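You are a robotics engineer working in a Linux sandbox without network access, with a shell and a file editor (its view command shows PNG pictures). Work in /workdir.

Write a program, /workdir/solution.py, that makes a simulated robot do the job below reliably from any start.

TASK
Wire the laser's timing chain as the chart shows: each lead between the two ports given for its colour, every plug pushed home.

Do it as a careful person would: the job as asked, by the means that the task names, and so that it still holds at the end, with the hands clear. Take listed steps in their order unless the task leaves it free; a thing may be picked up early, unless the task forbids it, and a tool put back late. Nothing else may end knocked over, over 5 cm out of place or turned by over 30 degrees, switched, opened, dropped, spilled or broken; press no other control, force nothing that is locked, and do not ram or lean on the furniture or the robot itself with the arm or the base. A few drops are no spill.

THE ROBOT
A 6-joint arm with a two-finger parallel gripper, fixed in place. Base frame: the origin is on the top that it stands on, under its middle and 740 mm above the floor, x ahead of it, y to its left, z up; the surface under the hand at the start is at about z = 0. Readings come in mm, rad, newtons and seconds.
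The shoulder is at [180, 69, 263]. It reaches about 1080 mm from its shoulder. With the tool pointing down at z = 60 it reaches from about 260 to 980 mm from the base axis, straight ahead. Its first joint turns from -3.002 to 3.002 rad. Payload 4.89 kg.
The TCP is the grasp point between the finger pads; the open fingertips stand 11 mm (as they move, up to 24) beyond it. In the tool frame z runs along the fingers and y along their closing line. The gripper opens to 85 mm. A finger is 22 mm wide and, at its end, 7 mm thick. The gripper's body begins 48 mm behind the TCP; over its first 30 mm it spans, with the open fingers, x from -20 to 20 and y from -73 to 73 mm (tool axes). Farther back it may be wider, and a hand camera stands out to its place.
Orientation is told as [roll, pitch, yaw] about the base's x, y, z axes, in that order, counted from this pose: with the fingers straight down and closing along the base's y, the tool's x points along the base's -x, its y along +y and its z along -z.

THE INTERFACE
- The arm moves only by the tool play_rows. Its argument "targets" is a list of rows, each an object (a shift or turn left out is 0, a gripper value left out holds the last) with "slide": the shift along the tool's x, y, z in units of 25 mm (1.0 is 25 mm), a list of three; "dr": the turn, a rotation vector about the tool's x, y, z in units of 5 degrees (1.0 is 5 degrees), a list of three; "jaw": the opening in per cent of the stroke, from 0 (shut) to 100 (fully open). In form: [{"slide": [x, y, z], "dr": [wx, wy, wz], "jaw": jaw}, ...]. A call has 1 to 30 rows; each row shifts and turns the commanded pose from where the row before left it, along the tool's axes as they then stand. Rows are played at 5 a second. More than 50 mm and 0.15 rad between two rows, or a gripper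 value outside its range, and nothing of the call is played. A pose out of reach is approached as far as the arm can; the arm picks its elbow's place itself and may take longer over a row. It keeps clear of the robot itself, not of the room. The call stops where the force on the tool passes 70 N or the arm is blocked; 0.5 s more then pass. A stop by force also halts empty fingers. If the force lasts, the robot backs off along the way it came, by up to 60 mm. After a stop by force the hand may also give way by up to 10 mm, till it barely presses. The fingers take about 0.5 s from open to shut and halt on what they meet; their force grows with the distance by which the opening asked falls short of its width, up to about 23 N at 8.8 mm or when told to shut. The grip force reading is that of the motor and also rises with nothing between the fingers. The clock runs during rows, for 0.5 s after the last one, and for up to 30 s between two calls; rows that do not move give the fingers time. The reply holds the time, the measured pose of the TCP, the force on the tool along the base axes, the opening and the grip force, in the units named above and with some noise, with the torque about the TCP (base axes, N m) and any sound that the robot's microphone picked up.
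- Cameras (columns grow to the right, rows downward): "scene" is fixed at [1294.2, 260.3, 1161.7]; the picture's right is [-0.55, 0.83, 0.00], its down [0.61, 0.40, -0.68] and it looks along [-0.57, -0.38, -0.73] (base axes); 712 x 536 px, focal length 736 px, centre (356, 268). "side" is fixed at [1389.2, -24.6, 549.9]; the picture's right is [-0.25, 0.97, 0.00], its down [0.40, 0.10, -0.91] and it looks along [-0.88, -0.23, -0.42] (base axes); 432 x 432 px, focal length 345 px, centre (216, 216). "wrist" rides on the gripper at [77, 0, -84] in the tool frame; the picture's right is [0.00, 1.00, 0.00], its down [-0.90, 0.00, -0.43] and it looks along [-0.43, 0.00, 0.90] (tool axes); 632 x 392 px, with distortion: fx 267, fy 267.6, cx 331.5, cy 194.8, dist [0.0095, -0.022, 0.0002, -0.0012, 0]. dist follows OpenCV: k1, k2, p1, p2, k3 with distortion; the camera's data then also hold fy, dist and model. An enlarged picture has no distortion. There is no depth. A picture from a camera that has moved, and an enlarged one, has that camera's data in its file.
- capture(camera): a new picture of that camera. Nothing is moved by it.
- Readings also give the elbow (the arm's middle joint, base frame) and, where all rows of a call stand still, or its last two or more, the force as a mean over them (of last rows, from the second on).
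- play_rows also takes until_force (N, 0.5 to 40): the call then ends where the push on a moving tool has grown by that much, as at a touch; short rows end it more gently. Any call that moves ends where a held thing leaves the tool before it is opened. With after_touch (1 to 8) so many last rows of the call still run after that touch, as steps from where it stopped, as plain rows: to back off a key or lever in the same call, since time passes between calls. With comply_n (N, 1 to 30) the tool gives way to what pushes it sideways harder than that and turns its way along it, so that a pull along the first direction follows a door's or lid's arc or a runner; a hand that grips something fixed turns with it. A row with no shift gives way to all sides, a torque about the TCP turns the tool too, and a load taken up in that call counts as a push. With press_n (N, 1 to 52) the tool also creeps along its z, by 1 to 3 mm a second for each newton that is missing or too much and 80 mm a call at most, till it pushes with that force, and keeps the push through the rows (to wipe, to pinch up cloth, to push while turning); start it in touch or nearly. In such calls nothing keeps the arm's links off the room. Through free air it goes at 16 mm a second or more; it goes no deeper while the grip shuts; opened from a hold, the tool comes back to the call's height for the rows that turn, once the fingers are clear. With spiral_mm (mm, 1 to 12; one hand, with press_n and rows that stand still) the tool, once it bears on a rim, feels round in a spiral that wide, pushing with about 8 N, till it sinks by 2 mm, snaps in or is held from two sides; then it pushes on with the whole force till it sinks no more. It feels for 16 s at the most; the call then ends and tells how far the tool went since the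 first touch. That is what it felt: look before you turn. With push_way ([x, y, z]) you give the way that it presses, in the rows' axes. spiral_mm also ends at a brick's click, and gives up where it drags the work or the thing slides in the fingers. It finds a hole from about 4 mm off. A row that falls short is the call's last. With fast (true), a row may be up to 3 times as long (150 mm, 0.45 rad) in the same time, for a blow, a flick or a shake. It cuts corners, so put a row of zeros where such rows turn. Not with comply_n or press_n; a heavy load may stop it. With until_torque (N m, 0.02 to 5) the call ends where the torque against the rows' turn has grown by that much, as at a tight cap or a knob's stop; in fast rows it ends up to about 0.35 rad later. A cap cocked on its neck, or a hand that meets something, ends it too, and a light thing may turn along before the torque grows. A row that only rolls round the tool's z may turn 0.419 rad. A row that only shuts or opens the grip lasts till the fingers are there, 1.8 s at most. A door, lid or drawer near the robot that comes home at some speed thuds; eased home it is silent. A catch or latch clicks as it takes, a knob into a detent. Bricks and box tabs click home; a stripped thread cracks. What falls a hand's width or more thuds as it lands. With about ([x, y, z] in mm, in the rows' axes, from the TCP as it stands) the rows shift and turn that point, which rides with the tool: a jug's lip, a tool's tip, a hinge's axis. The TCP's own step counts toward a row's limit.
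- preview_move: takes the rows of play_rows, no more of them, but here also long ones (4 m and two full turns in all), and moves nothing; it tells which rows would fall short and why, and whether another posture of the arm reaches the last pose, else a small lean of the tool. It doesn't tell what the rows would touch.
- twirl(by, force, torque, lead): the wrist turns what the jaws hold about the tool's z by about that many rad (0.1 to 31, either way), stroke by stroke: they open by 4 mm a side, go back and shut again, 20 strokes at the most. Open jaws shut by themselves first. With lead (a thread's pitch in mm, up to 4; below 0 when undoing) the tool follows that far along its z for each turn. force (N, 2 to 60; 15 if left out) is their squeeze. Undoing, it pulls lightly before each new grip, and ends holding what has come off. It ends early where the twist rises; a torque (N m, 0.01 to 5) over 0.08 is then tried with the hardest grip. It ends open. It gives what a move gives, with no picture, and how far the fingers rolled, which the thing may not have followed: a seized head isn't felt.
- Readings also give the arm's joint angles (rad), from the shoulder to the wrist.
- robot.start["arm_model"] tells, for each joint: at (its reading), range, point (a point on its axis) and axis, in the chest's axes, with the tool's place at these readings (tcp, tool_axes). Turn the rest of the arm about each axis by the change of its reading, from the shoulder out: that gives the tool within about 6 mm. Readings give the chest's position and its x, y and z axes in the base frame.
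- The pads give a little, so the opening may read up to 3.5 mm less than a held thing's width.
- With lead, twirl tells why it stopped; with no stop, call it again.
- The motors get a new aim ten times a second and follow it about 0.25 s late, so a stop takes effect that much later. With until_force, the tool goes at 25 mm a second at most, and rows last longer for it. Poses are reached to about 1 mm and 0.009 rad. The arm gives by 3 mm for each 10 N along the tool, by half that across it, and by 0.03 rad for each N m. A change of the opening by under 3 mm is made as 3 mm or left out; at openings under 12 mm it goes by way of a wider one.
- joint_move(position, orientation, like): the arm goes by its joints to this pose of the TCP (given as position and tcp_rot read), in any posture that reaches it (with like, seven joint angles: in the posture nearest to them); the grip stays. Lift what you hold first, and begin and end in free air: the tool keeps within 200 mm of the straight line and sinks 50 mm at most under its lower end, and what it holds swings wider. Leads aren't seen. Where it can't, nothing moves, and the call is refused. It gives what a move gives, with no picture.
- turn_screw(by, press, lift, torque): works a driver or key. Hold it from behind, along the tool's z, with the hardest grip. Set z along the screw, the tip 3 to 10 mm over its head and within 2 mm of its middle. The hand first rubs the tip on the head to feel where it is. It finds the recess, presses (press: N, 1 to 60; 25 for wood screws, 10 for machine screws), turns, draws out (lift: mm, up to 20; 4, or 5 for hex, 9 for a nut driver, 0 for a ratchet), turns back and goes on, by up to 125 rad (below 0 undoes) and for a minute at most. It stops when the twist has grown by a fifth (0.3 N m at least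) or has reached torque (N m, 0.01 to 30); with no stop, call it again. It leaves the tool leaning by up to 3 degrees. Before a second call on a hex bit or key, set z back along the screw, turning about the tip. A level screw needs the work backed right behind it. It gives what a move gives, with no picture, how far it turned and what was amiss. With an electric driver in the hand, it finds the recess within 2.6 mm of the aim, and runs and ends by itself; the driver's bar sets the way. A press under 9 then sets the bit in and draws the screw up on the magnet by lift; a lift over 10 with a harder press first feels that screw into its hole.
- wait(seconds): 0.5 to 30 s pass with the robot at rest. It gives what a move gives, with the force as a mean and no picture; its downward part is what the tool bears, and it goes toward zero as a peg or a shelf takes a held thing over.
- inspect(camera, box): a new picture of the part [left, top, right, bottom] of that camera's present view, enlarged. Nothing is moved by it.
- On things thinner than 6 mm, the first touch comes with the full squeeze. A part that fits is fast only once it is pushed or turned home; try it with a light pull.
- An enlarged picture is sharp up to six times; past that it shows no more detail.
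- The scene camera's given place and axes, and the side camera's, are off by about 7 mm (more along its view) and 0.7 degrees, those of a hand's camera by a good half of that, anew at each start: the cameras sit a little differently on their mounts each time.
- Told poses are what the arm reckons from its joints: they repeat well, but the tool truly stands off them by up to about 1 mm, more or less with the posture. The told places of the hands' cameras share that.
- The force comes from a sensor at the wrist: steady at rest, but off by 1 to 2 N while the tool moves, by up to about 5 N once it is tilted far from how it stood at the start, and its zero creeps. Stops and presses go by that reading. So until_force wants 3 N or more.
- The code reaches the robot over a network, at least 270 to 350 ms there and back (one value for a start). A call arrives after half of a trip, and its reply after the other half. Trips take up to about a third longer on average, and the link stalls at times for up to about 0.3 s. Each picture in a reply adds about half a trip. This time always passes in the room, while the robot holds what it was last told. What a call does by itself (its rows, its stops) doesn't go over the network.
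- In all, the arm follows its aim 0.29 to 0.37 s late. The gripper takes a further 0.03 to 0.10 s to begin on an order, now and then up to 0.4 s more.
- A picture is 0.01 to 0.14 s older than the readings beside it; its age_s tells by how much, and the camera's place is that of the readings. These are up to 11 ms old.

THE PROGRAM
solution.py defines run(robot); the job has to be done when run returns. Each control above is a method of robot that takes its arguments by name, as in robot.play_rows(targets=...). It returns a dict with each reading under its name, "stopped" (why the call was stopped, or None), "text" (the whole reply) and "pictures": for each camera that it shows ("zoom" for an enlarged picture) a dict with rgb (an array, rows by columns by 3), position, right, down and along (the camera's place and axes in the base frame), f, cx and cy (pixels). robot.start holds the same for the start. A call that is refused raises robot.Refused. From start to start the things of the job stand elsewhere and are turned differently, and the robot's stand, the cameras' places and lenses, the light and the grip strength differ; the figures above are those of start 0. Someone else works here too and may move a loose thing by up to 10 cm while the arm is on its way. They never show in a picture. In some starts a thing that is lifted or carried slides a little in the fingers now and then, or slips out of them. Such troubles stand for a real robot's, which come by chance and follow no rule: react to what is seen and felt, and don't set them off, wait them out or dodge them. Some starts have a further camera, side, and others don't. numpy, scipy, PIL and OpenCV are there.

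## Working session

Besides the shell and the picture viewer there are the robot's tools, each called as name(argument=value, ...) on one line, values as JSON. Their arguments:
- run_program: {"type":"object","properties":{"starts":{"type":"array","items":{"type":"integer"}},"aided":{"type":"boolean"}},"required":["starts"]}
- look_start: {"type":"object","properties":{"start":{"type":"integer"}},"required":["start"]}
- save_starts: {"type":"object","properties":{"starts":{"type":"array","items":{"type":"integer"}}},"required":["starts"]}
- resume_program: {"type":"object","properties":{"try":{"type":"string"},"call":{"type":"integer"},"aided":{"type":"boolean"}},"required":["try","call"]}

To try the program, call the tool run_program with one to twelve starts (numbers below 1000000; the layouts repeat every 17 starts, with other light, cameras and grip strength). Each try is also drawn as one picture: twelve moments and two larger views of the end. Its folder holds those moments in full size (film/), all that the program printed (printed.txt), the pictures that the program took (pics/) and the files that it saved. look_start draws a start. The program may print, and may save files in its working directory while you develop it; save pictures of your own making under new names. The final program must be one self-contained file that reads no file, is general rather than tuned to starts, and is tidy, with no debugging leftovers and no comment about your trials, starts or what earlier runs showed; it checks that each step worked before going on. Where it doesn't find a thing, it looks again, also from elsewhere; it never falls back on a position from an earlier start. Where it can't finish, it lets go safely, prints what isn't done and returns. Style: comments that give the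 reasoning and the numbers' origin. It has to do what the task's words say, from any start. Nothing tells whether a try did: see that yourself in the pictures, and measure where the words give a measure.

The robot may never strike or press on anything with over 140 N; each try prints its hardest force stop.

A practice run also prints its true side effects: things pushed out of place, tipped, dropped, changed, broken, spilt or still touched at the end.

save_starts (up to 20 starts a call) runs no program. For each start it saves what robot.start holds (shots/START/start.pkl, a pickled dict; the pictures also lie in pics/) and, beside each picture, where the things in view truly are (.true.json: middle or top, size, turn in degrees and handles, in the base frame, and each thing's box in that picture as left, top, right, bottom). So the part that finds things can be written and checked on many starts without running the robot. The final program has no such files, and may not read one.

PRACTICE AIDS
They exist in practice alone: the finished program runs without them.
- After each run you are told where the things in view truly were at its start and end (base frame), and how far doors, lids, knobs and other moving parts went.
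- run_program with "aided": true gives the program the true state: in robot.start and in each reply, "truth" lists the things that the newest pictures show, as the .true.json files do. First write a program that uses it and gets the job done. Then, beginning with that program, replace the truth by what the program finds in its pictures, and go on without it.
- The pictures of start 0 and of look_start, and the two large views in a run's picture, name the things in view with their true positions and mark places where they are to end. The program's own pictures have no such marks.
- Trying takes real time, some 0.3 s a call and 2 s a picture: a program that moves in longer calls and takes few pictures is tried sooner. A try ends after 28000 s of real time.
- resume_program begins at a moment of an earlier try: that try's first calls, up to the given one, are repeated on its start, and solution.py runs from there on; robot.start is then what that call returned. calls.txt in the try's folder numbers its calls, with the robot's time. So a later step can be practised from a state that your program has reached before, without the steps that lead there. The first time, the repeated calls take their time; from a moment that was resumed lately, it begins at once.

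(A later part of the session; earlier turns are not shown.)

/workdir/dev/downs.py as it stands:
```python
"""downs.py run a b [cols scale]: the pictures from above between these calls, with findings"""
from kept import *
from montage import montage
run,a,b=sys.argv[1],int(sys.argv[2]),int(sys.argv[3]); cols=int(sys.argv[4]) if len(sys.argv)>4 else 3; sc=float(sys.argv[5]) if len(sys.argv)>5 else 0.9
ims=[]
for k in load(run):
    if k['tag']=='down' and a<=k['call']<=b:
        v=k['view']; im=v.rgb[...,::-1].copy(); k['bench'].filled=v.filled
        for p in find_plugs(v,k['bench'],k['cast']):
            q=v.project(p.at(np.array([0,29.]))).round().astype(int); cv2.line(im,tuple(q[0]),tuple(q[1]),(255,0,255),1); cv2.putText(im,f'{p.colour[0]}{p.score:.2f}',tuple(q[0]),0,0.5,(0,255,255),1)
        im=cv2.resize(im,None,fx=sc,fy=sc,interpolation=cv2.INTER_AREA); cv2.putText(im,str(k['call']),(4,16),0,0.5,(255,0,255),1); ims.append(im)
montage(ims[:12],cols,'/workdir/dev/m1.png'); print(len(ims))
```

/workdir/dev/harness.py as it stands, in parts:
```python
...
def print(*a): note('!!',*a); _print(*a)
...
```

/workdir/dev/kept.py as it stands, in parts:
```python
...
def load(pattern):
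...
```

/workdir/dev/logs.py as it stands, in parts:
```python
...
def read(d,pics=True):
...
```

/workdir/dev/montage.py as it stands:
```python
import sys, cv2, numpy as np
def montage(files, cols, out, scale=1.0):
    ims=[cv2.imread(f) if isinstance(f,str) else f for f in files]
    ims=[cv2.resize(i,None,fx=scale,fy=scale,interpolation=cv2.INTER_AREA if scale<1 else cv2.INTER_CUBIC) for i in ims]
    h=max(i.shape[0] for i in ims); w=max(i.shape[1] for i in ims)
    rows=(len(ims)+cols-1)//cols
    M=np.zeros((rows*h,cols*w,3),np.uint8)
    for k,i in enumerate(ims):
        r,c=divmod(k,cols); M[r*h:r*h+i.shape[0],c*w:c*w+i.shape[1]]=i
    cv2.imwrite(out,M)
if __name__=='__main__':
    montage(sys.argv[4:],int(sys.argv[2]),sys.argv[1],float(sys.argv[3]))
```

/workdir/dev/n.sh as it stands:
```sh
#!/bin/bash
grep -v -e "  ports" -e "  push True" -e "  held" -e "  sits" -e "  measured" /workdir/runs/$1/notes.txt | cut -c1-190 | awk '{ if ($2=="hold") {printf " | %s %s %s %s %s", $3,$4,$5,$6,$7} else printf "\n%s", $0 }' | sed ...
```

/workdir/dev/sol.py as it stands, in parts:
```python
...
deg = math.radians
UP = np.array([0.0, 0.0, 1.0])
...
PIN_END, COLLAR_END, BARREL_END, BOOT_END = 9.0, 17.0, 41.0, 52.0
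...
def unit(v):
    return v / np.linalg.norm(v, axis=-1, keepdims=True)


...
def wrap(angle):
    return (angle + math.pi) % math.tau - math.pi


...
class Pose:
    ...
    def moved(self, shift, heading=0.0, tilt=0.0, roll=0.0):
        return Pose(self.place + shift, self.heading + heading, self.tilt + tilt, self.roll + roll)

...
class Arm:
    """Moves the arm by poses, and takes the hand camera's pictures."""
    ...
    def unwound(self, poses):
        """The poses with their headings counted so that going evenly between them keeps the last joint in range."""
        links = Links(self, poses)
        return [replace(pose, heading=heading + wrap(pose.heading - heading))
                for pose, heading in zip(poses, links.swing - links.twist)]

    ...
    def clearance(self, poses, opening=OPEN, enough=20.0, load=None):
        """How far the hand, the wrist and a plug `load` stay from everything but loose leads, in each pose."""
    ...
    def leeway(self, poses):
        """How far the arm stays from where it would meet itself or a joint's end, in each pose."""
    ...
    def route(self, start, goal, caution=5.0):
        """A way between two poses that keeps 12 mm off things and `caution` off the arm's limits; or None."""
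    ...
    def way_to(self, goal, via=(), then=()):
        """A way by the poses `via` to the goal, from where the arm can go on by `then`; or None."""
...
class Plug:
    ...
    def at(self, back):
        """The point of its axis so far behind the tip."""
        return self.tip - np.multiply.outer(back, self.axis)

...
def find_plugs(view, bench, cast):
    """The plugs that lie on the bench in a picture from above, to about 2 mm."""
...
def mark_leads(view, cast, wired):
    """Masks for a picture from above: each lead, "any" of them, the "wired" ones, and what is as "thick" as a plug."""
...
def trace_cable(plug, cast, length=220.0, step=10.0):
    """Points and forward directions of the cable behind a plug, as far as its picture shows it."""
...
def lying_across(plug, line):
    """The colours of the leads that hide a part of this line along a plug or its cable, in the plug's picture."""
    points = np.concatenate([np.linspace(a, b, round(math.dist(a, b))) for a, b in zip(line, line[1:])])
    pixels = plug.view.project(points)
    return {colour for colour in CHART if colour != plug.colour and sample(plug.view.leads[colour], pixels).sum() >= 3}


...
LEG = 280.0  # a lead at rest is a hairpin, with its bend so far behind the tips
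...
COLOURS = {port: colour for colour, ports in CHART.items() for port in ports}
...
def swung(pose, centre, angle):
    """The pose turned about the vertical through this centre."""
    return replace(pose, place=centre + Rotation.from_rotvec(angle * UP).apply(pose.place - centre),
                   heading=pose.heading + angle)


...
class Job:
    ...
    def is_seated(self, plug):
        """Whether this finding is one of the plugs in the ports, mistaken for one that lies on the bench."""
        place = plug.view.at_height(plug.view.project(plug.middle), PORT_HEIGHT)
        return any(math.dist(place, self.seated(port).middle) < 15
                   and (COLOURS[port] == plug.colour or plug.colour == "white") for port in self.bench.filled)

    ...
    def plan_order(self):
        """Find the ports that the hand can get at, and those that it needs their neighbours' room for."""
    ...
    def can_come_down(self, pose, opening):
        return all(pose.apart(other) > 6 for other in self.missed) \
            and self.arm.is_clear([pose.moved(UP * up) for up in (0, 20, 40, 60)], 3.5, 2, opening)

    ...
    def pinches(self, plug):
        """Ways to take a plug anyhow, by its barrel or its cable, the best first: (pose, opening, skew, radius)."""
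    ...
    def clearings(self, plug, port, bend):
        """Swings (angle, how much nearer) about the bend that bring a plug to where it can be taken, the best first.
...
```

run_program(starts=[340,341,345,349,352,353,354,356], aided=true)

```text
start 340: the program ran to its end; ended at 906 s after 459 calls; force stops 0; side effects: none; picture: runs/028_start340/film.png
truly, at the start (base frame, mm): green lead middle [746.0, -208.0, 3.0]; green plug middle [610.0, -123.0, 6.0], turned 63.0 degrees; green plug middle [592.0, -162.0, 6.0], turned 65.0 degrees; white lead middle [364.0, -169.0, 3.0]; white plug middle [476.0, -55.0, 7.0], turned -65.0 degrees; white plug middle [502.0, -89.0, 7.0], turned -130.0 degrees; red lead middle [726.0, -263.0, 3.0]; red plug middle [571.0, -246.0, 6.0], turned -93.0 degrees; red plug middle [564.0, -275.0, 6.0], turned -90.0 degrees; orange lead middle [276.0, -120.0, 4.0]; orange plug middle [424.0, -187.0, 7.0], turned 25.0 degrees; orange plug middle [396.0, -225.0, 7.0], turned -118.0 degrees; yellow lead middle [782.0, -323.0, 3.0]; yellow plug middle [622.0, -331.0, 7.0], turned 93.0 degrees; yellow plug middle [630.0, -373.0, 7.0], turned 59.0 degrees; blue lead middle [194.0, -388.0, 3.0]
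truly, at the end (base frame, mm): green lead middle [521.0, -332.0, 19.0]; green plug middle [370.0, -438.0, 40.0], turned -3.0 degrees; green plug middle [545.0, -438.0, 40.0], turned 177.0 degrees; white lead middle [293.0, -348.0, 25.0]; white plug middle [155.0, -438.0, 40.0], turned 180.0 degrees; white plug middle [455.0, -438.0, 40.0], turned -176.0 degrees; red lead middle [691.0, -307.0, 19.0]; red plug middle [820.0, -421.0, 40.0], turned 3.0 degrees; red plug middle [635.0, -438.0, 40.0], turned 175.0 degrees; orange lead middle [247.0, -290.0, 16.0]; orange plug middle [210.0, -438.0, 40.0], turned 141.0 degrees; orange plug middle [310.0, -438.0, 40.0], turned 160.0 degrees; yellow lead middle [677.0, -296.0, 16.0]; yellow plug middle [760.0, -423.0, 40.0], turned 26.0 degrees; yellow plug middle [590.0, -438.0, 40.0], turned 20.0 degrees; blue lead middle [282.0, -401.0, 21.0]
yellow lead to Q-SWITCH: the fingers came down on something
All twelve plugs are home.
real 620 s, cpu 53 s

start 341: the program ran to its end; ended at 808 s after 429 calls; force stops 0; side effects: none; picture: runs/028_start341/film.png
truly, at the start (base frame, mm): green lead middle [839.0, -145.0, 3.0]; green plug middle [678.0, -124.0, 7.0], turned 82.0 degrees; green plug middle [683.0, -163.0, 7.0], turned 92.0 degrees; white lead middle [343.0, -104.0, 3.0]; white plug middle [496.0, -59.0, 7.0], turned 107.0 degrees; white plug middle [503.0, -101.0, 7.0], turned -91.0 degrees; red lead middle [674.0, -97.0, 4.0]; red plug middle [531.0, -165.0, 7.0], turned -52.0 degrees; red plug middle [556.0, -200.0, 7.0], turned -52.0 degrees; orange lead middle [290.0, -264.0, 4.0]; orange plug middle [453.0, -244.0, 6.0], turned 95.0 degrees; orange plug middle [443.0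, -293.0, 6.0], turned 87.0 degrees; yellow lead middle [735.0, -253.0, 3.0]; yellow plug middle [582.0, -308.0, 7.0], turned -62.0 degrees; yellow plug middle [605.0, -344.0, 7.0], turned 115.0 degrees; blue lead middle [221.0, -283.0, 3.0]
truly, at the end (base frame, mm): green lead middle [536.0, -280.0, 20.0]; green plug middle [370.0, -388.0, 40.0], turned 177.0 degrees; green plug middle [545.0, -388.0, 40.0], turned 160.0 degrees; white lead middle [306.0, -273.0, 19.0]; white plug middle [155.0, -388.0, 40.0], turned 0.0 degrees; white plug middle [455.0, -388.0, 39.0], turned 156.0 degrees; red lead middle [683.0, -262.0, 18.0]; red plug middle [815.0, -388.0, 40.0], turned 175.0 degrees; red plug middle [635.0, -388.0, 39.0], turned 101.0 degrees; orange lead middle [223.0, -253.0, 14.0]; orange plug middle [210.0, -388.0, 40.0], turned 2.0 degrees; orange plug middle [310.0, -388.0, 40.0], turned 4.0 degrees; yellow lead middle [681.0, -252.0, 14.0]; yellow plug middle [755.0, -388.0, 39.0], turned 60.0 degrees; yellow plug middle [590.0, -388.0, 39.0], turned 55.0 degrees; blue lead middle [294.0, -312.0, 23.0]
All twelve plugs are home.
real 544 s, cpu 39 s

start 345: the program ran to its end; ended at 916 s after 455 calls; force stops 0; side effects: none; picture: runs/028_start345/film.png
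truly, at the start (base frame, mm): green lead middle [700.0, 5.0, 3.0]; green plug middle [553.0, -59.0, 7.0], turned -49.0 degrees; green plug middle [575.0, -96.0, 7.0], turned 111.0 degrees; white lead middle [300.0, -70.0, 3.0]; white plug middle [461.0, -39.0, 6.0], turned 93.0 degrees; white plug middle [456.0, -83.0, 6.0], turned 93.0 degrees; red lead middle [723.0, -288.0, 4.0]; red plug middle [592.0, -187.0, 7.0], turned -116.0 degrees; red plug middle [584.0, -222.0, 7.0], turned 105.0 degrees; orange lead middle [336.0, -149.0, 3.0]; orange plug middle [486.0, -205.0, 6.0], turned -114.0 degrees; orange plug middle [466.0, -242.0, 6.0], turned -118.0 degrees; yellow lead middle [656.0, -285.0, 3.0]; yellow plug middle [492.0, -301.0, 7.0], turned -72.0 degrees; yellow plug middle [511.0, -344.0, 7.0], turned 97.0 degrees; blue lead middle [248.0, -324.0, 3.0]
truly, at the end (base frame, mm): green lead middle [462.0, -237.0, 15.0]; green plug middle [370.0, -388.0, 40.0], turned 174.0 degrees; green plug middle [545.0, -388.0, 40.0], turned 49.0 degrees; white lead middle [302.0, -274.0, 27.0]; white plug middle [155.0, -388.0, 40.0], turned 177.0 degrees; white plug middle [455.0, -388.0, 40.0], turned 3.0 degrees; red lead middle [747.0, -256.0, 19.0]; red plug middle [635.0, -388.0, 40.0], turned 179.0 degrees; red plug middle [818.0, -345.0, 40.0], turned 4.0 degrees; orange lead middle [265.0, -240.0, 15.0]; orange plug middle [210.0, -388.0, 40.0], turned 178.0 degrees; orange plug middle [310.0, -388.0, 40.0], turned 176.0 degrees; yellow lead middle [694.0, -262.0, 14.0]; yellow plug middle [758.0, -345.0, 40.0], turned 3.0 degrees; yellow plug middle [590.0, -388.0, 40.0], turned 154.0 degrees; blue lead middle [299.0, -299.0, 24.0]
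green lead to GATE: the fingers came down on something
red lead to A: the fingers came down on something
All twelve plugs are home.
real 610 s, cpu 52 s

start 349: the program ran to its end; ended at 941 s after 462 calls; force stops 0; side effects: none; picture: runs/028_start349/film.png
truly, at the start (base frame, mm): green lead middle [756.0, -111.0, 3.0]; green plug middle [596.0, -131.0, 7.0], turned -65.0 degrees; green plug middle [607.0, -172.0, 7.0], turned 94.0 degrees; white lead middle [353.0, -174.0, 6.0]; white plug middle [492.0, -167.0, 7.0], turned 123.0 degrees; white plug middle [511.0, -206.0, 7.0], turned 120.0 degrees; red lead middle [727.0, -302.0, 3.0]; red plug middle [594.0, -241.0, 7.0], turned -124.0 degrees; red plug middle [567.0, -275.0, 7.0], turned 47.0 degrees; orange lead middle [263.0, -116.0, 3.0]; orange plug middle [414.0, -170.0, 7.0], turned -137.0 degrees; orange plug middle [394.0, -208.0, 7.0], turned -131.0 degrees; yellow lead middle [780.0, -366.0, 3.0]; yellow plug middle [628.0, -331.0, 7.0], turned -100.0 degrees; yellow plug middle [618.0, -373.0, 7.0], turned 74.0 degrees; blue lead middle [324.0, -413.0, 3.0]
truly, at the end (base frame, mm): green lead middle [459.0, -299.0, 20.0]; green plug middle [370.0, -438.0, 40.0], turned -179.0 degrees; green plug middle [545.0, -438.0, 40.0], turned 3.0 degrees; white lead middle [306.0, -331.0, 19.0]; white plug middle [155.0, -438.0, 40.0], turned 177.0 degrees; white plug middle [455.0, -438.0, 40.0], turned 97.0 degrees; red lead middle [721.0, -350.0, 17.0]; red plug middle [635.0, -438.0, 40.0], turned -174.0 degrees; red plug middle [816.0, -401.0, 40.0], turned -169.0 degrees; orange lead middle [236.0, -293.0, 20.0]; orange plug middle [210.0, -438.0,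 40.0], turned 3.0 degrees; orange plug middle [310.0, -438.0, 40.0], turned 173.0 degrees; yellow lead middle [720.0, -384.0, 12.0]; yellow plug middle [757.0, -413.0, 40.0], turned -171.0 degrees; yellow plug middle [590.0, -438.0, 40.0], turned 173.0 degrees; blue lead middle [303.0, -350.0, 20.0]
All twelve plugs are home.
real 656 s, cpu 76 s

start 352: the program ran to its end; ended at 882 s after 441 calls; force stops 0; side effects: none; picture: runs/028_start352/film.png
truly, at the start (base frame, mm): green lead middle [715.0, -38.0, 3.0]; green plug middle [570.0, -106.0, 7.0], turned -47.0 degrees; green plug middle [593.0, -142.0, 7.0], turned 112.0 degrees; white lead middle [314.0, -124.0, 3.0]; white plug middle [474.0, -134.0, 7.0], turned 88.0 degrees; white plug middle [465.0, -177.0, 7.0], turned -110.0 degrees; red lead middle [605.0, -308.0, 3.0]; red plug middle [455.0, -365.0, 7.0], turned -51.0 degrees; red plug middle [475.0, -403.0, 7.0], turned 108.0 degrees; orange lead middle [297.0, -326.0, 3.0]; orange plug middle [421.0, -224.0, 7.0], turned 131.0 degrees; orange plug middle [444.0, -261.0, 7.0], turned -69.0 degrees; yellow lead middle [761.0, -370.0, 3.0]; yellow plug middle [601.0, -366.0, 7.0], turned -73.0 degrees; yellow plug middle [606.0, -409.0, 7.0], turned 86.0 degrees; blue lead middle [172.0, -384.0, 3.0]
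truly, at the end (base frame, mm): green lead middle [462.0, -287.0, 16.0]; green plug middle [370.0, -438.0, 40.0], turned -179.0 degrees; green plug middle [545.0, -438.0, 40.0], turned 45.0 degrees; white lead middle [311.0, -314.0, 18.0]; white plug middle [154.0, -421.0, 40.0], turned 0.0 degrees; white plug middle [455.0, -438.0, 40.0], turned 177.0 degrees; red lead middle [717.0, -296.0, 16.0]; red plug middle [815.0, -438.0, 40.0], turned 71.0 degrees; red plug middle [635.0, -438.0, 39.0], turned 29.0 degrees; orange lead middle [241.0, -296.0, 13.0]; orange plug middle [209.0, -425.0, 39.0], turned 73.0 degrees; orange plug middle [310.0, -438.0, 39.0], turned 86.0 degrees; yellow lead middle [683.0, -303.0, 15.0]; yellow plug middle [755.0, -438.0, 40.0], turned 86.0 degrees; yellow plug middle [590.0, -438.0, 40.0], turned 2.0 degrees; blue lead middle [301.0, -353.0, 22.0]
All twelve plugs are home.
real 587 s, cpu 60 s

start 353: the program ran to its end; ended at 978 s after 524 calls; force stops 0; side effects: none; picture: runs/028_start353/film.png
truly, at the start (base frame, mm): green lead middle [830.0, -71.0, 3.0]; green plug middle [679.0, -18.0, 7.0], turned -91.0 degrees; green plug middle [670.0, -60.0, 7.0], turned 68.0 degrees; white lead middle [216.0, -215.0, 3.0]; white plug middle [330.0, -102.0, 7.0], turned 142.0 degrees; white plug middle [356.0, -136.0, 7.0], turned -155.0 degrees; red lead middle [737.0, -236.0, 3.0]; red plug middle [601.0, -202.0, 7.0], turned -121.0 degrees; red plug middle [577.0, -237.0, 7.0], turned 48.0 degrees; orange lead middle [300.0, -188.0, 5.0]; orange plug middle [463.0, -190.0, 7.0], turned 127.0 degrees; orange plug middle [444.0, -229.0, 7.0], turned -126.0 degrees; yellow lead middle [824.0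, -317.0, 3.0]; yellow plug middle [679.0, -263.0, 7.0], turned -112.0 degrees; yellow plug middle [662.0, -301.0, 7.0], turned 62.0 degrees; blue lead middle [201.0, -362.0, 3.0]
truly, at the end (base frame, mm): green lead middle [459.0, -249.0, 20.0]; green plug middle [370.0, -388.0, 40.0], turned 173.0 degrees; green plug middle [545.0, -388.0, 40.0], turned 40.0 degrees; white lead middle [287.0, -223.0, 7.0]; white plug middle [133.0, -15.0, 7.0], turned 26.0 degrees; white plug middle [455.0, -388.0, 39.0], turned 59.0 degrees; red lead middle [704.0, -344.0, 18.0]; red plug middle [816.0, -364.0, 40.0], turned 16.0 degrees; red plug middle [635.0, -388.0, 40.0], turned 5.0 degrees; orange lead middle [200.0, -270.0, 17.0]; orange plug middle [210.0, -388.0, 39.0], turned 17.0 degrees; orange plug middle [310.0, -388.0, 40.0], turned 107.0 degrees; yellow lead middle [743.0, -317.0, 12.0]; yellow plug middle [757.0, -375.0, 39.0], turned 22.0 degrees; yellow plug middle [590.0, -388.0, 40.0], turned 160.0 degrees; blue lead middle [283.0, -338.0, 17.0]
white lead to CH 2: neither the plug nor its cable can be reached
white lead to CH 2: neither the plug nor its cable can be reached
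white lead to CH 2: neither the plug nor its cable can be reached
Not done: no plug in CH 2.
real 595 s, cpu 68 s

start 354: the program ran to its end; ended at 865 s after 441 calls; force stops 0; side effects: none; picture: runs/028_start354/film.png
truly, at the start (base frame, mm): green lead middle [752.0, -150.0, 3.0]; green plug middle [595.0, -122.0, 7.0], turned -82.0 degrees; green plug middle [593.0, -165.0, 7.0], turned 77.0 degrees; white lead middle [171.0, -192.0, 3.0]; white plug middle [330.0, -172.0, 7.0], turned 99.0 degrees; white plug middle [329.0, -215.0, 7.0], turned -107.0 degrees; red lead middle [823.0, -338.0, 3.0]; red plug middle [665.0, -308.0, 7.0], turned -80.0 degrees; red plug middle [663.0, -350.0, 7.0], turned -80.0 degrees; orange lead middle [303.0, -137.0, 3.0]; orange plug middle [463.0, -125.0, 7.0], turned 96.0 degrees; orange plug middle [461.0, -168.0, 7.0], turned -103.0 degrees; yellow lead middle [691.0, -398.0, 3.0]; yellow plug middle [552.0, -318.0, 7.0], turned -79.0 degrees; yellow plug middle [536.0, -358.0, 7.0], turned 33.0 degrees; blue lead middle [312.0, -246.0, 3.0]
truly, at the end (base frame, mm): green lead middle [461.0, -300.0, 20.0]; green plug middle [370.0, -438.0, 40.0], turned 180.0 degrees; green plug middle [545.0, -438.0, 40.0], turned 31.0 degrees; white lead middle [260.0, -385.0, 15.0]; white plug middle [155.0, -438.0, 40.0], turned 3.0 degrees; white plug middle [455.0, -438.0, 39.0], turned 116.0 degrees; red lead middle [776.0, -333.0, 14.0]; red plug middle [811.0, -405.0, 40.0], turned -170.0 degrees; red plug middle [635.0, -438.0, 40.0], turned 8.0 degrees; orange lead middle [254.0, -289.0, 16.0]; orange plug middle [210.0, -438.0, 40.0], turned 15.0 degrees; orange plug middle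 [310.0, -438.0, 40.0], turned 150.0 degrees; yellow lead middle [737.0, -384.0, 14.0]; yellow plug middle [753.0, -421.0, 40.0], turned 37.0 degrees; yellow plug middle [590.0, -438.0, 40.0], turned 169.0 degrees; blue lead middle [278.0, -409.0, 17.0]
red lead to A: the fingers came down on something
All twelve plugs are home.
real 533 s, cpu 44 s

start 356: the program ran to its end; ended at 859 s after 434 calls; force stops 0; side effects: none; picture: runs/028_start356/film.png
truly, at the start (base frame, mm): green lead middle [681.0, -130.0, 3.0]; green plug middle [521.0, -119.0, 7.0], turned -76.0 degrees; green plug middle [524.0, -162.0, 7.0], turned 83.0 degrees; white lead middle [384.0, -107.0, 3.0]; white plug middle [500.0, 4.0, 7.0], turned 135.0 degrees; white plug middle [525.0, -31.0, 7.0], turned -63.0 degrees; red lead middle [730.0, -226.0, 3.0]; red plug middle [571.0, -206.0, 7.0], turned -79.0 degrees; red plug middle [571.0, -249.0, 7.0], turned 80.0 degrees; orange lead middle [332.0, -262.0, 3.0]; orange plug middle [462.0, -263.0, 7.0], turned 131.0 degrees; orange plug middle [485.0, -300.0, 7.0], turned -69.0 degrees; yellow lead middle [713.0, -315.0, 3.0]; yellow plug middle [553.0, -323.0, 7.0], turned -69.0 degrees; yellow plug middle [561.0, -365.0, 7.0], turned 90.0 degrees; blue lead middle [219.0, -375.0, 3.0]
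truly, at the end (base frame, mm): green lead middle [462.0, -237.0, 14.0]; green plug middle [370.0, -388.0, 40.0], turned 8.0 degrees; green plug middle [545.0, -388.0, 40.0], turned 8.0 degrees; white lead middle [291.0, -273.0, 34.0]; white plug middle [155.0, -388.0, 40.0], turned 7.0 degrees; white plug middle [455.0, -388.0, 40.0], turned 93.0 degrees; red lead middle [725.0, -248.0, 20.0]; red plug middle [819.0, -384.0, 40.0], turned 167.0 degrees; red plug middle [635.0, -388.0, 40.0], turned 43.0 degrees; orange lead middle [285.0, -273.0, 32.0]; orange plug middle [210.0, -388.0, 40.0], turned 2.0 degrees; orange plug middle [310.0, -388.0, 40.0], turned 4.0 degrees; yellow lead middle [687.0, -255.0, 19.0]; yellow plug middle [590.0, -388.0, 40.0], turned 13.0 degrees; yellow plug middle [759.0, -385.0, 40.0], turned -179.0 degrees; blue lead middle [293.0, -355.0, 14.0]
All twelve plugs are home.
real 642 s, cpu 71 s
```

```bash
cd /workdir/dev; rm -rf /workdir/runs/028_*/pics; ./n.sh 028_start353
```

```text
[35] costs {'TRIG': 2.0, 'CH 2': 1.0, 'CH 1': 1.0} {}
[35] == yellow B [120. 102.] -114 0.98  | 20, 38, 5.5) 0 0
[67] == yellow Q-SWITCH [130. 149.] -84 0.98 
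[67]   laying [275. 135.  25.] to [334. 112.  27.] -40 skew 0 r 2.0 set()
[76] == yellow Q-SWITCH [212. 159.] -90 0.98 
[76]   laying [247. 160.  27.] to [232. 110.  29.] 18 skew 0 r 2.0 set()
[85] == yellow Q-SWITCH [195. 101.] -66 0.96  | 20, 50, 5.5) 0 0
[114] == blue D [-197.   98.] 117 0.98  | 20, 38, 5.5) 0 0
[143] == blue TRIG [-160.  190.] 84 0.99  | 12, 44, 2.4) 0 0
[174] == orange MONITOR [-103.  177.] 66 0.96  | 20, 38, 5.5) 0 0
[203] == orange CH 1 [-90. 216.] 66 0.97  | 20, 38, 5.5) 0 0
[231] == red A [ 35. 169.] -159 0.98 {'yellow', 'orange'} | 20, 38, 5.5) 0 0
[261] == red LAMP [ 29. 214.] -174 0.98  | 20, 38, 5.5) 0 0
[290] == white E [-193.  269.] 126 0.82 {'orange'} | 20, 38, 5.5) 0 0
[352] == green C [129. 344.] -102 0.99  | 20, 38, 5.5) 7 0
[403] == green GATE [ 78. 449.] -147 0.98  | 20, 38, 5.5) 0 0
[451] == white CH 2 [-410.  387.] -141 0.79 
[451] !! white lead to CH 2: neither the plug nor its cable can be reached
[458] == white CH 2 [-410.  387.] -141 0.79 
[458] !! white lead to CH 2: neither the plug nor its cable can be reached
[465] == white CH 2 [-409.  388.] -144 0.77 
[465] !! white lead to CH 2: neither the plug nor its cable can be reached
[524] !! Not done: no plug in CH 2.
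[524] !! real 595 s, cpu 68 s
```

View /workdir/runs/028_start353/film.png

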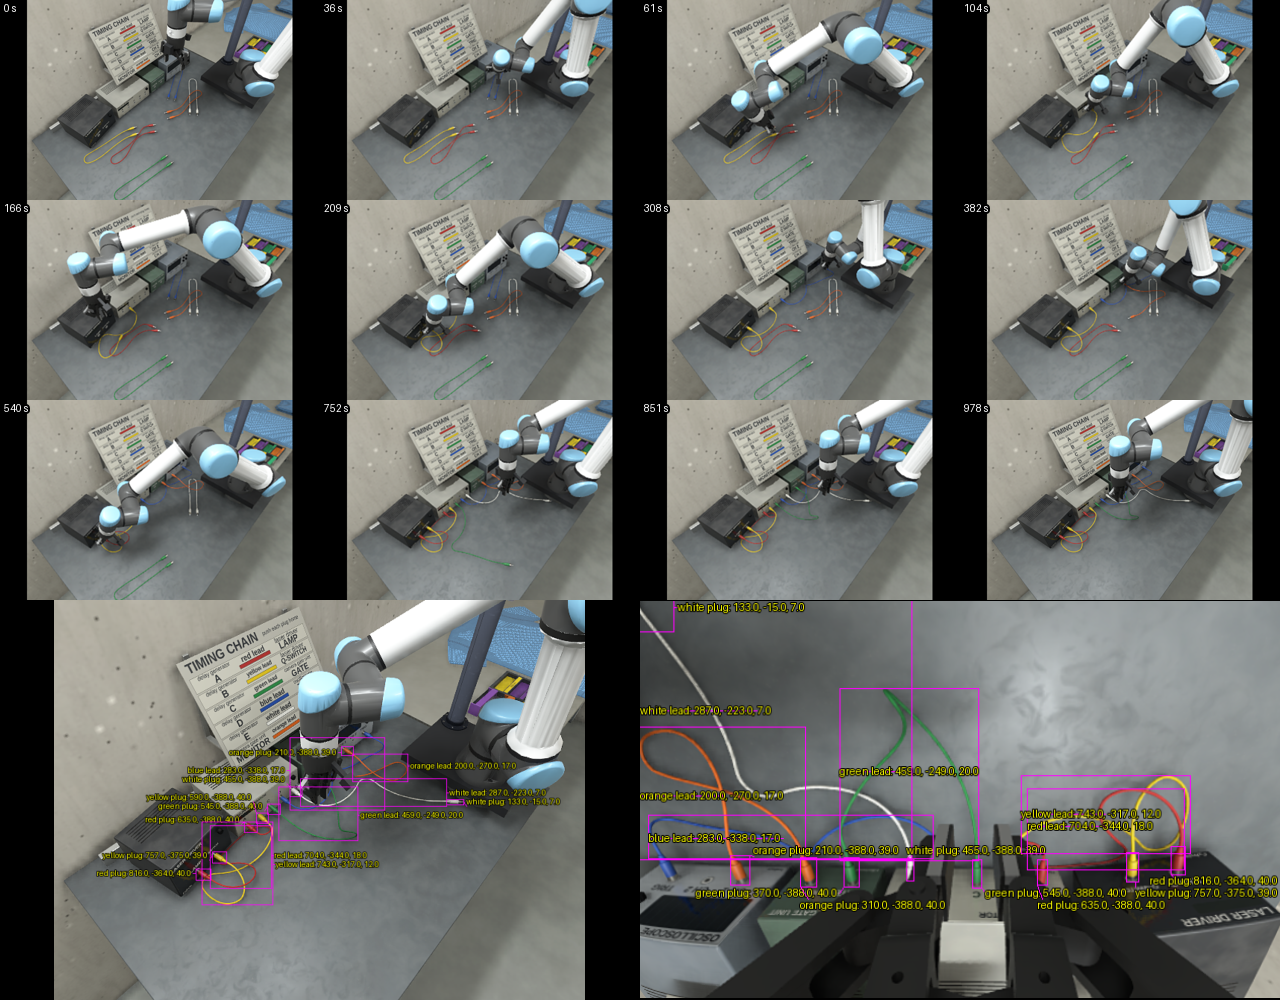

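```bash
cd /workdir/dev; cat kept.py; sed -n 1,40p t15.py; python3 downs.py 028_start353 318 470 3 0.8
```

```text
import sys; sys.path.insert(0,'/workdir/dev')
from sol import *
import pickle, glob
np.set_printoptions(precision=2,suppress=True,linewidth=200)
def load(pattern):
    out=[]
    for d in sorted(glob.glob('/workdir/runs/'+pattern)):
        with open(d+'/kept.pkl','rb') as f:
            while True:
                try: tag,call,cast,p,v,frames,ph=pickle.load(f)
                except Exception: break
                w=View.__new__(View); w.__dict__.update(v); w.rgb=cv2.imdecode(v['rgb'],1); w.pose=Pose(**v['pose'])
                b=Bench(Frame(0,0,0)); b.frames={k:Frame(**x) for k,x in frames.items()}; b.port_height=ph
                out.append(dict(run=d.split('/')[-1],tag=tag,call=call,cast=cast,plug=Plug(**p),view=w,bench=b))
    return out
"""offline: docks for all layouts"""
from sol import *
import sol,pickle,time,logs
sol.note=lambda *a: print(*a)
np.set_printoptions(precision=1,suppress=True,linewidth=200)
class R: start=logs.read('021_start5')[0][2]
for L,(tx,ty,t) in {0:(100,-455,0),1:(100,-405,0),3:(95,-423,0),8:(101,-386,0),11:(48,-431,0),2:(51,-355,0),7:(96,-261,0),4:(-145,-286,-45)}.items():
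    arm=Arm(R); arm.bench=Bench(Frame(tx,ty,deg(t)).shifted(445)); job=Job(arm,arm.bench); t0=time.time(); print(L,end=' '); job.plan_order()
    for port in('TRIG','CH 2'):
        print('   ',port,[(h.tilt,h.back,h.sink<DEEP,round(math.degrees(d[3].roll)),d[0]) for h in HOLDS for d in itertools.islice(job.docks(port,h.plug('red')),1)][:6],round(time.time()-t0,1))
36
```

View /workdir/dev/m1.png

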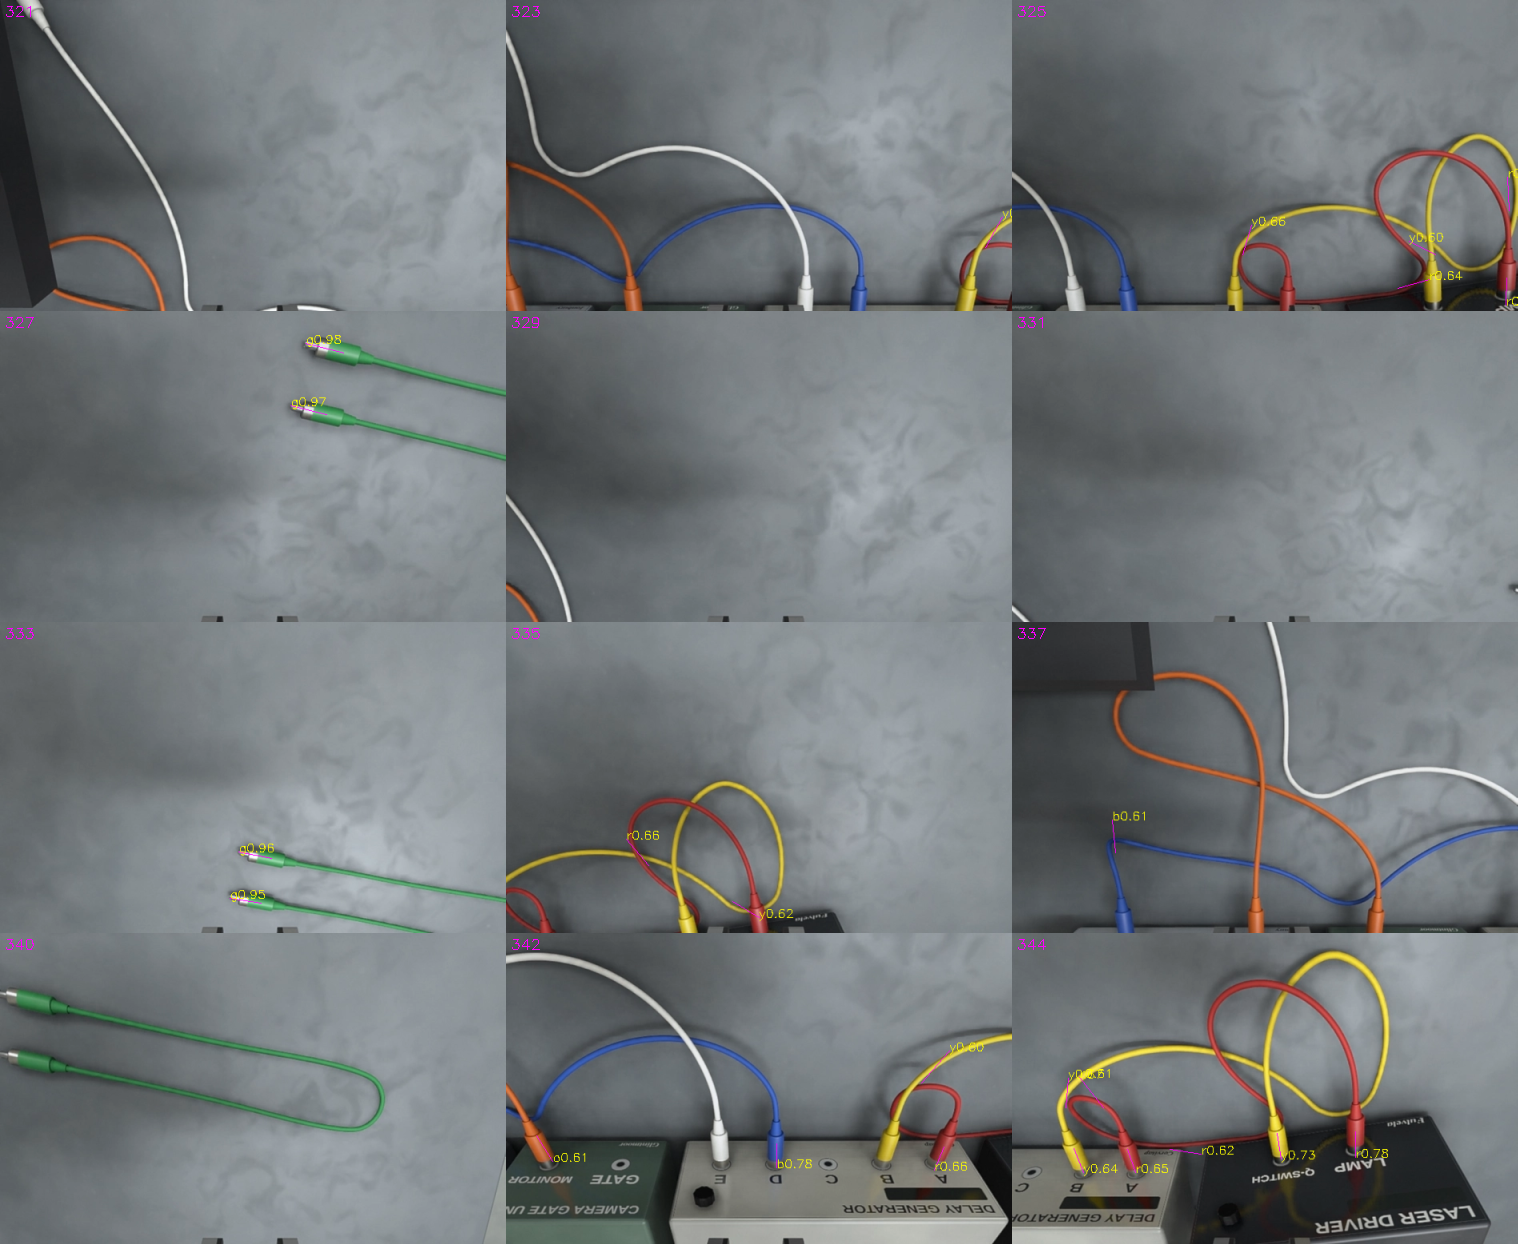

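```bash
cd /workdir/dev; cat > replay.py <<'E'
"""offline job state at a call of a run"""
from kept import *
import sol, logs
sol.note=lambda *a: print(*a); sol.keep=lambda *a: None
class Fake:
    class Refused(Exception): pass
    def preview_move(self,**k): return {}
def state(run,call):
    L=logs.read(run); R=Fake(); R.start=L[0][2]
    arm=Arm(R); arm.reading=next(rep for n,kw,rep in L[call::-1] if isinstance(rep,dict) and 'position' in rep)
    ks=[k for k in load(run) if k['tag']=='down' and k['call']<=call]
    arm.bench=ks[-1]['bench']; job=Job(arm,arm.bench); job.cast=ks[-1]['cast']; job.plan_order(); arm.bench.filled=set(ks[-1]['view'].filled)
    for k in ks[-6:]:
        v=k['view']; v.leads=mark_leads(v,job.cast,{COLOURS[p] for p in v.filled}); job.views.insert(0,v)
    v=job.views[0]; job.recent=[v]
    found=[p for p in find_plugs(v,job.bench,job.cast) if p.score>0.7 and not job.is_seated(p)]
    for plug in found:
        plug.cable=trace_cable(plug,job.cast); plug.under=lying_across(plug,[plug.at(COLLAR_END+2),plug.at(BOOT_END)]+[p for p,_ in plug.cable])
    job.loose=found
    return job
E
cat > t21.py <<'E'
from replay import *
job=state('028_start353',451); arm=job.arm
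plug=[p for p in job.loose if p.colour=='white'][0]
print(plug.tip,plug.heading,len(plug.cable),plug.cable[-1:])
end, direction = plug.cable[-1]
bend = end - direction * (LEG - BOOT_END - 10 * len(plug.cable)); print(bend)
print(job.clearings(plug,'CH 2',bend))
print([(p.place.round(),s) for p,o,s,r in itertools.islice(job.pinches(plug),12)])
E
python3 t21.py; python3 downs.py 028_start353 440 452 3 0.8
```

```text
costs {'TRIG': 2.0, 'CH 2': 1.0, 'CH 1': 1.0} {}
[116.7    3.85   6.5 ] 2.2514435782107016 14 [(array([ 222.55, -155.17,    6.5 ]), array([-0.4 ,  0.91, -0.  ]))]
[ 258.07 -235.68    6.5 ]
[(-1.3089969389957472, np.int64(0)), (-1.3089969389957472, np.int64(40)), (-0.9599310885968813, np.int64(40)), (-1.7453292519943295, np.int64(0)), (-1.7453292519943295, np.int64(40))]
[(array([ 205., -116.,   27.]), 0), (array([192., -88.,  27.]), 25), (array([197., -97.,  27.]), 25), (array([ 210., -125.,   27.]), 0), (array([ 214., -134.,   27.]), 0), (array([ 202., -106.,   27.]), 25), (array([ 208., -114.,   27.]), 25), (array([ 212., -123.,   27.]), 25), (array([198., -94.,  27.]), 50), (array([ 216., -133.,   27.]), 25), (array([ 204., -103.,   27.]), 50), (array([ 220., -142.,   27.]), 25)]
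6
```

View /workdir/dev/m1.png

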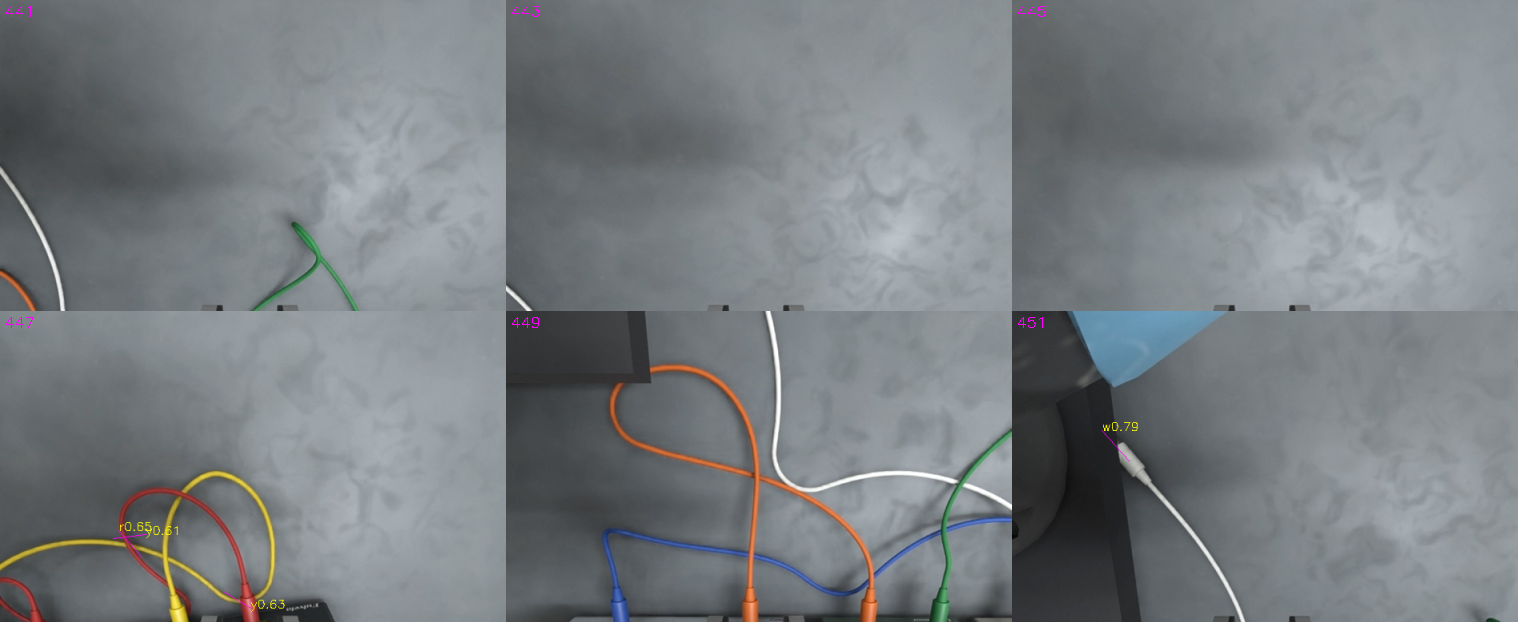

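```bash
cd /workdir/dev; cat >> t21.py <<'E'
clearings=job.clearings(plug,'CH 2',bend)
for pose, opening, skew, radius in itertools.islice(job.pinches(plug), 30):
    back = unit((bend - pose.place) * [1, 1, 0]); drawn=pose.moved(15*UP); res=[]
    for angle, nearer in clearings:
        goal = swung(pose.moved(nearer * back + 2 * UP, heading=-deg(skew)), bend, angle)
        start, lifted, above = arm.unwound([pose, drawn.moved(45 * UP), goal.moved(55 * UP)])
        if abs(above.heading - start.heading - angle + deg(skew)) > 1: res.append('wrap'); continue
        if not job.can_come_down(goal, opening): res.append('down %.0f %.0f'%(arm.leeway([goal])[0],arm.clearance([goal])[0])); continue
        way = arm.route(lifted, above)
        if not way: res.append('route'); continue
        res.append('ok' if arm.way_to(pose.moved(UP * 40), then=[pose] + way) else 'way')
    print(pose.place.round(),round(math.degrees(wrap(pose.heading))),round(math.degrees(pose.tilt)),skew,res)
E
python3 t21.py | tail -30
```

```text
costs {'TRIG': 2.0, 'CH 2': 1.0, 'CH 1': 1.0} {}
[116.7    3.85   6.5 ] 2.2514435782107016 14 [(array([ 222.55, -155.17,    6.5 ]), array([-0.4 ,  0.91, -0.  ]))]
[ 258.07 -235.68    6.5 ]
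[(-1.3089969389957472, np.int64(0)), (-1.3089969389957472, np.int64(40)), (-0.9599310885968813, np.int64(40)), (-1.7453292519943295, np.int64(0)), (-1.7453292519943295, np.int64(40))]
[(array([ 205., -116.,   27.]), 0), (array([192., -88.,  27.]), 25), (array([197., -97.,  27.]), 25), (array([ 210., -125.,   27.]), 0), (array([ 214., -134.,   27.]), 0), (array([ 202., -106.,   27.]), 25), (array([ 208., -114.,   27.]), 25), (array([ 212., -123.,   27.]), 25), (array([198., -94.,  27.]), 50), (array([ 216., -133.,   27.]), 25), (array([ 204., -103.,   27.]), 50), (array([ 220., -142.,   27.]), 25)]
[ 205. -116.   27.] 120 30 0 ['wrap', 'wrap', 'wrap', 'wrap', 'wrap']
[192. -88.  27.] 148 30 25 ['wrap', 'wrap', 'wrap', 'wrap', 'wrap']
[197. -97.  27.] 148 30 25 ['wrap', 'wrap', 'wrap', 'wrap', 'wrap']
[ 210. -125.   27.] 118 30 0 ['wrap', 'wrap', 'wrap', 'wrap', 'wrap']
[ 214. -134.   27.] 115 30 0 ['wrap', 'wrap', 'wrap', 'wrap', 'wrap']
[ 202. -106.   27.] 145 30 25 ['wrap', 'wrap', 'wrap', 'wrap', 'wrap']
[ 208. -114.   27.] 145 30 25 ['wrap', 'wrap', 'wrap', 'wrap', 'wrap']
[ 212. -123.   27.] 143 30 25 ['wrap', 'wrap', 'wrap', 'wrap', 'wrap']
[198. -94.  27.] 173 30 50 ['wrap', 'wrap', 'wrap', 'wrap', 'wrap']
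[ 216. -133.   27.] 140 30 25 ['wrap', 'wrap', 'wrap', 'wrap', 'wrap']
[ 204. -103.   27.] 170 30 50 ['wrap', 'wrap', 'wrap', 'wrap', 'wrap']
[ 220. -142.   27.] 137 30 25 ['wrap', 'wrap', 'wrap', 'wrap', 'wrap']
[ 209. -111.   27.] 170 30 50 ['wrap', 'wrap', 'wrap', 'wrap', 'wrap']
[ 223. -156.   27.] 114 15 0 ['wrap', 'wrap', 'wrap', 'wrap', 'wrap']
[ 213. -120.   27.] 168 30 50 ['wrap', 'wrap', 'wrap', 'wrap', 'wrap']
[ 218. -130.   27.] 165 30 50 ['wrap', 'wrap', 'wrap', 'wrap', 'wrap']
[ 224. -151.   27.] 139 30 25 ['wrap', 'wrap', 'wrap', 'wrap', 'wrap']
[ 223. -156.   27.] 139 15 25 ['wrap', 'wrap', 'wrap', 'wrap', 'wrap']
[ 226. -148.   27.] 164 30 50 ['wrap', 'wrap', 'wrap', 'wrap', 'wrap']
[ 228. -160.   27.] 139 30 25 ['wrap', 'wrap', 'wrap', 'wrap', 'wrap']
[ 222. -139.   27.] 162 30 50 ['wrap', 'wrap', 'wrap', 'wrap', 'wrap']
[ 223. -155.   27.] 164 15 50 ['wrap', 'wrap', 'wrap', 'wrap', 'wrap']
[ 230. -157.   27.] 164 30 50 ['wrap', 'wrap', 'wrap', 'wrap', 'wrap']
```

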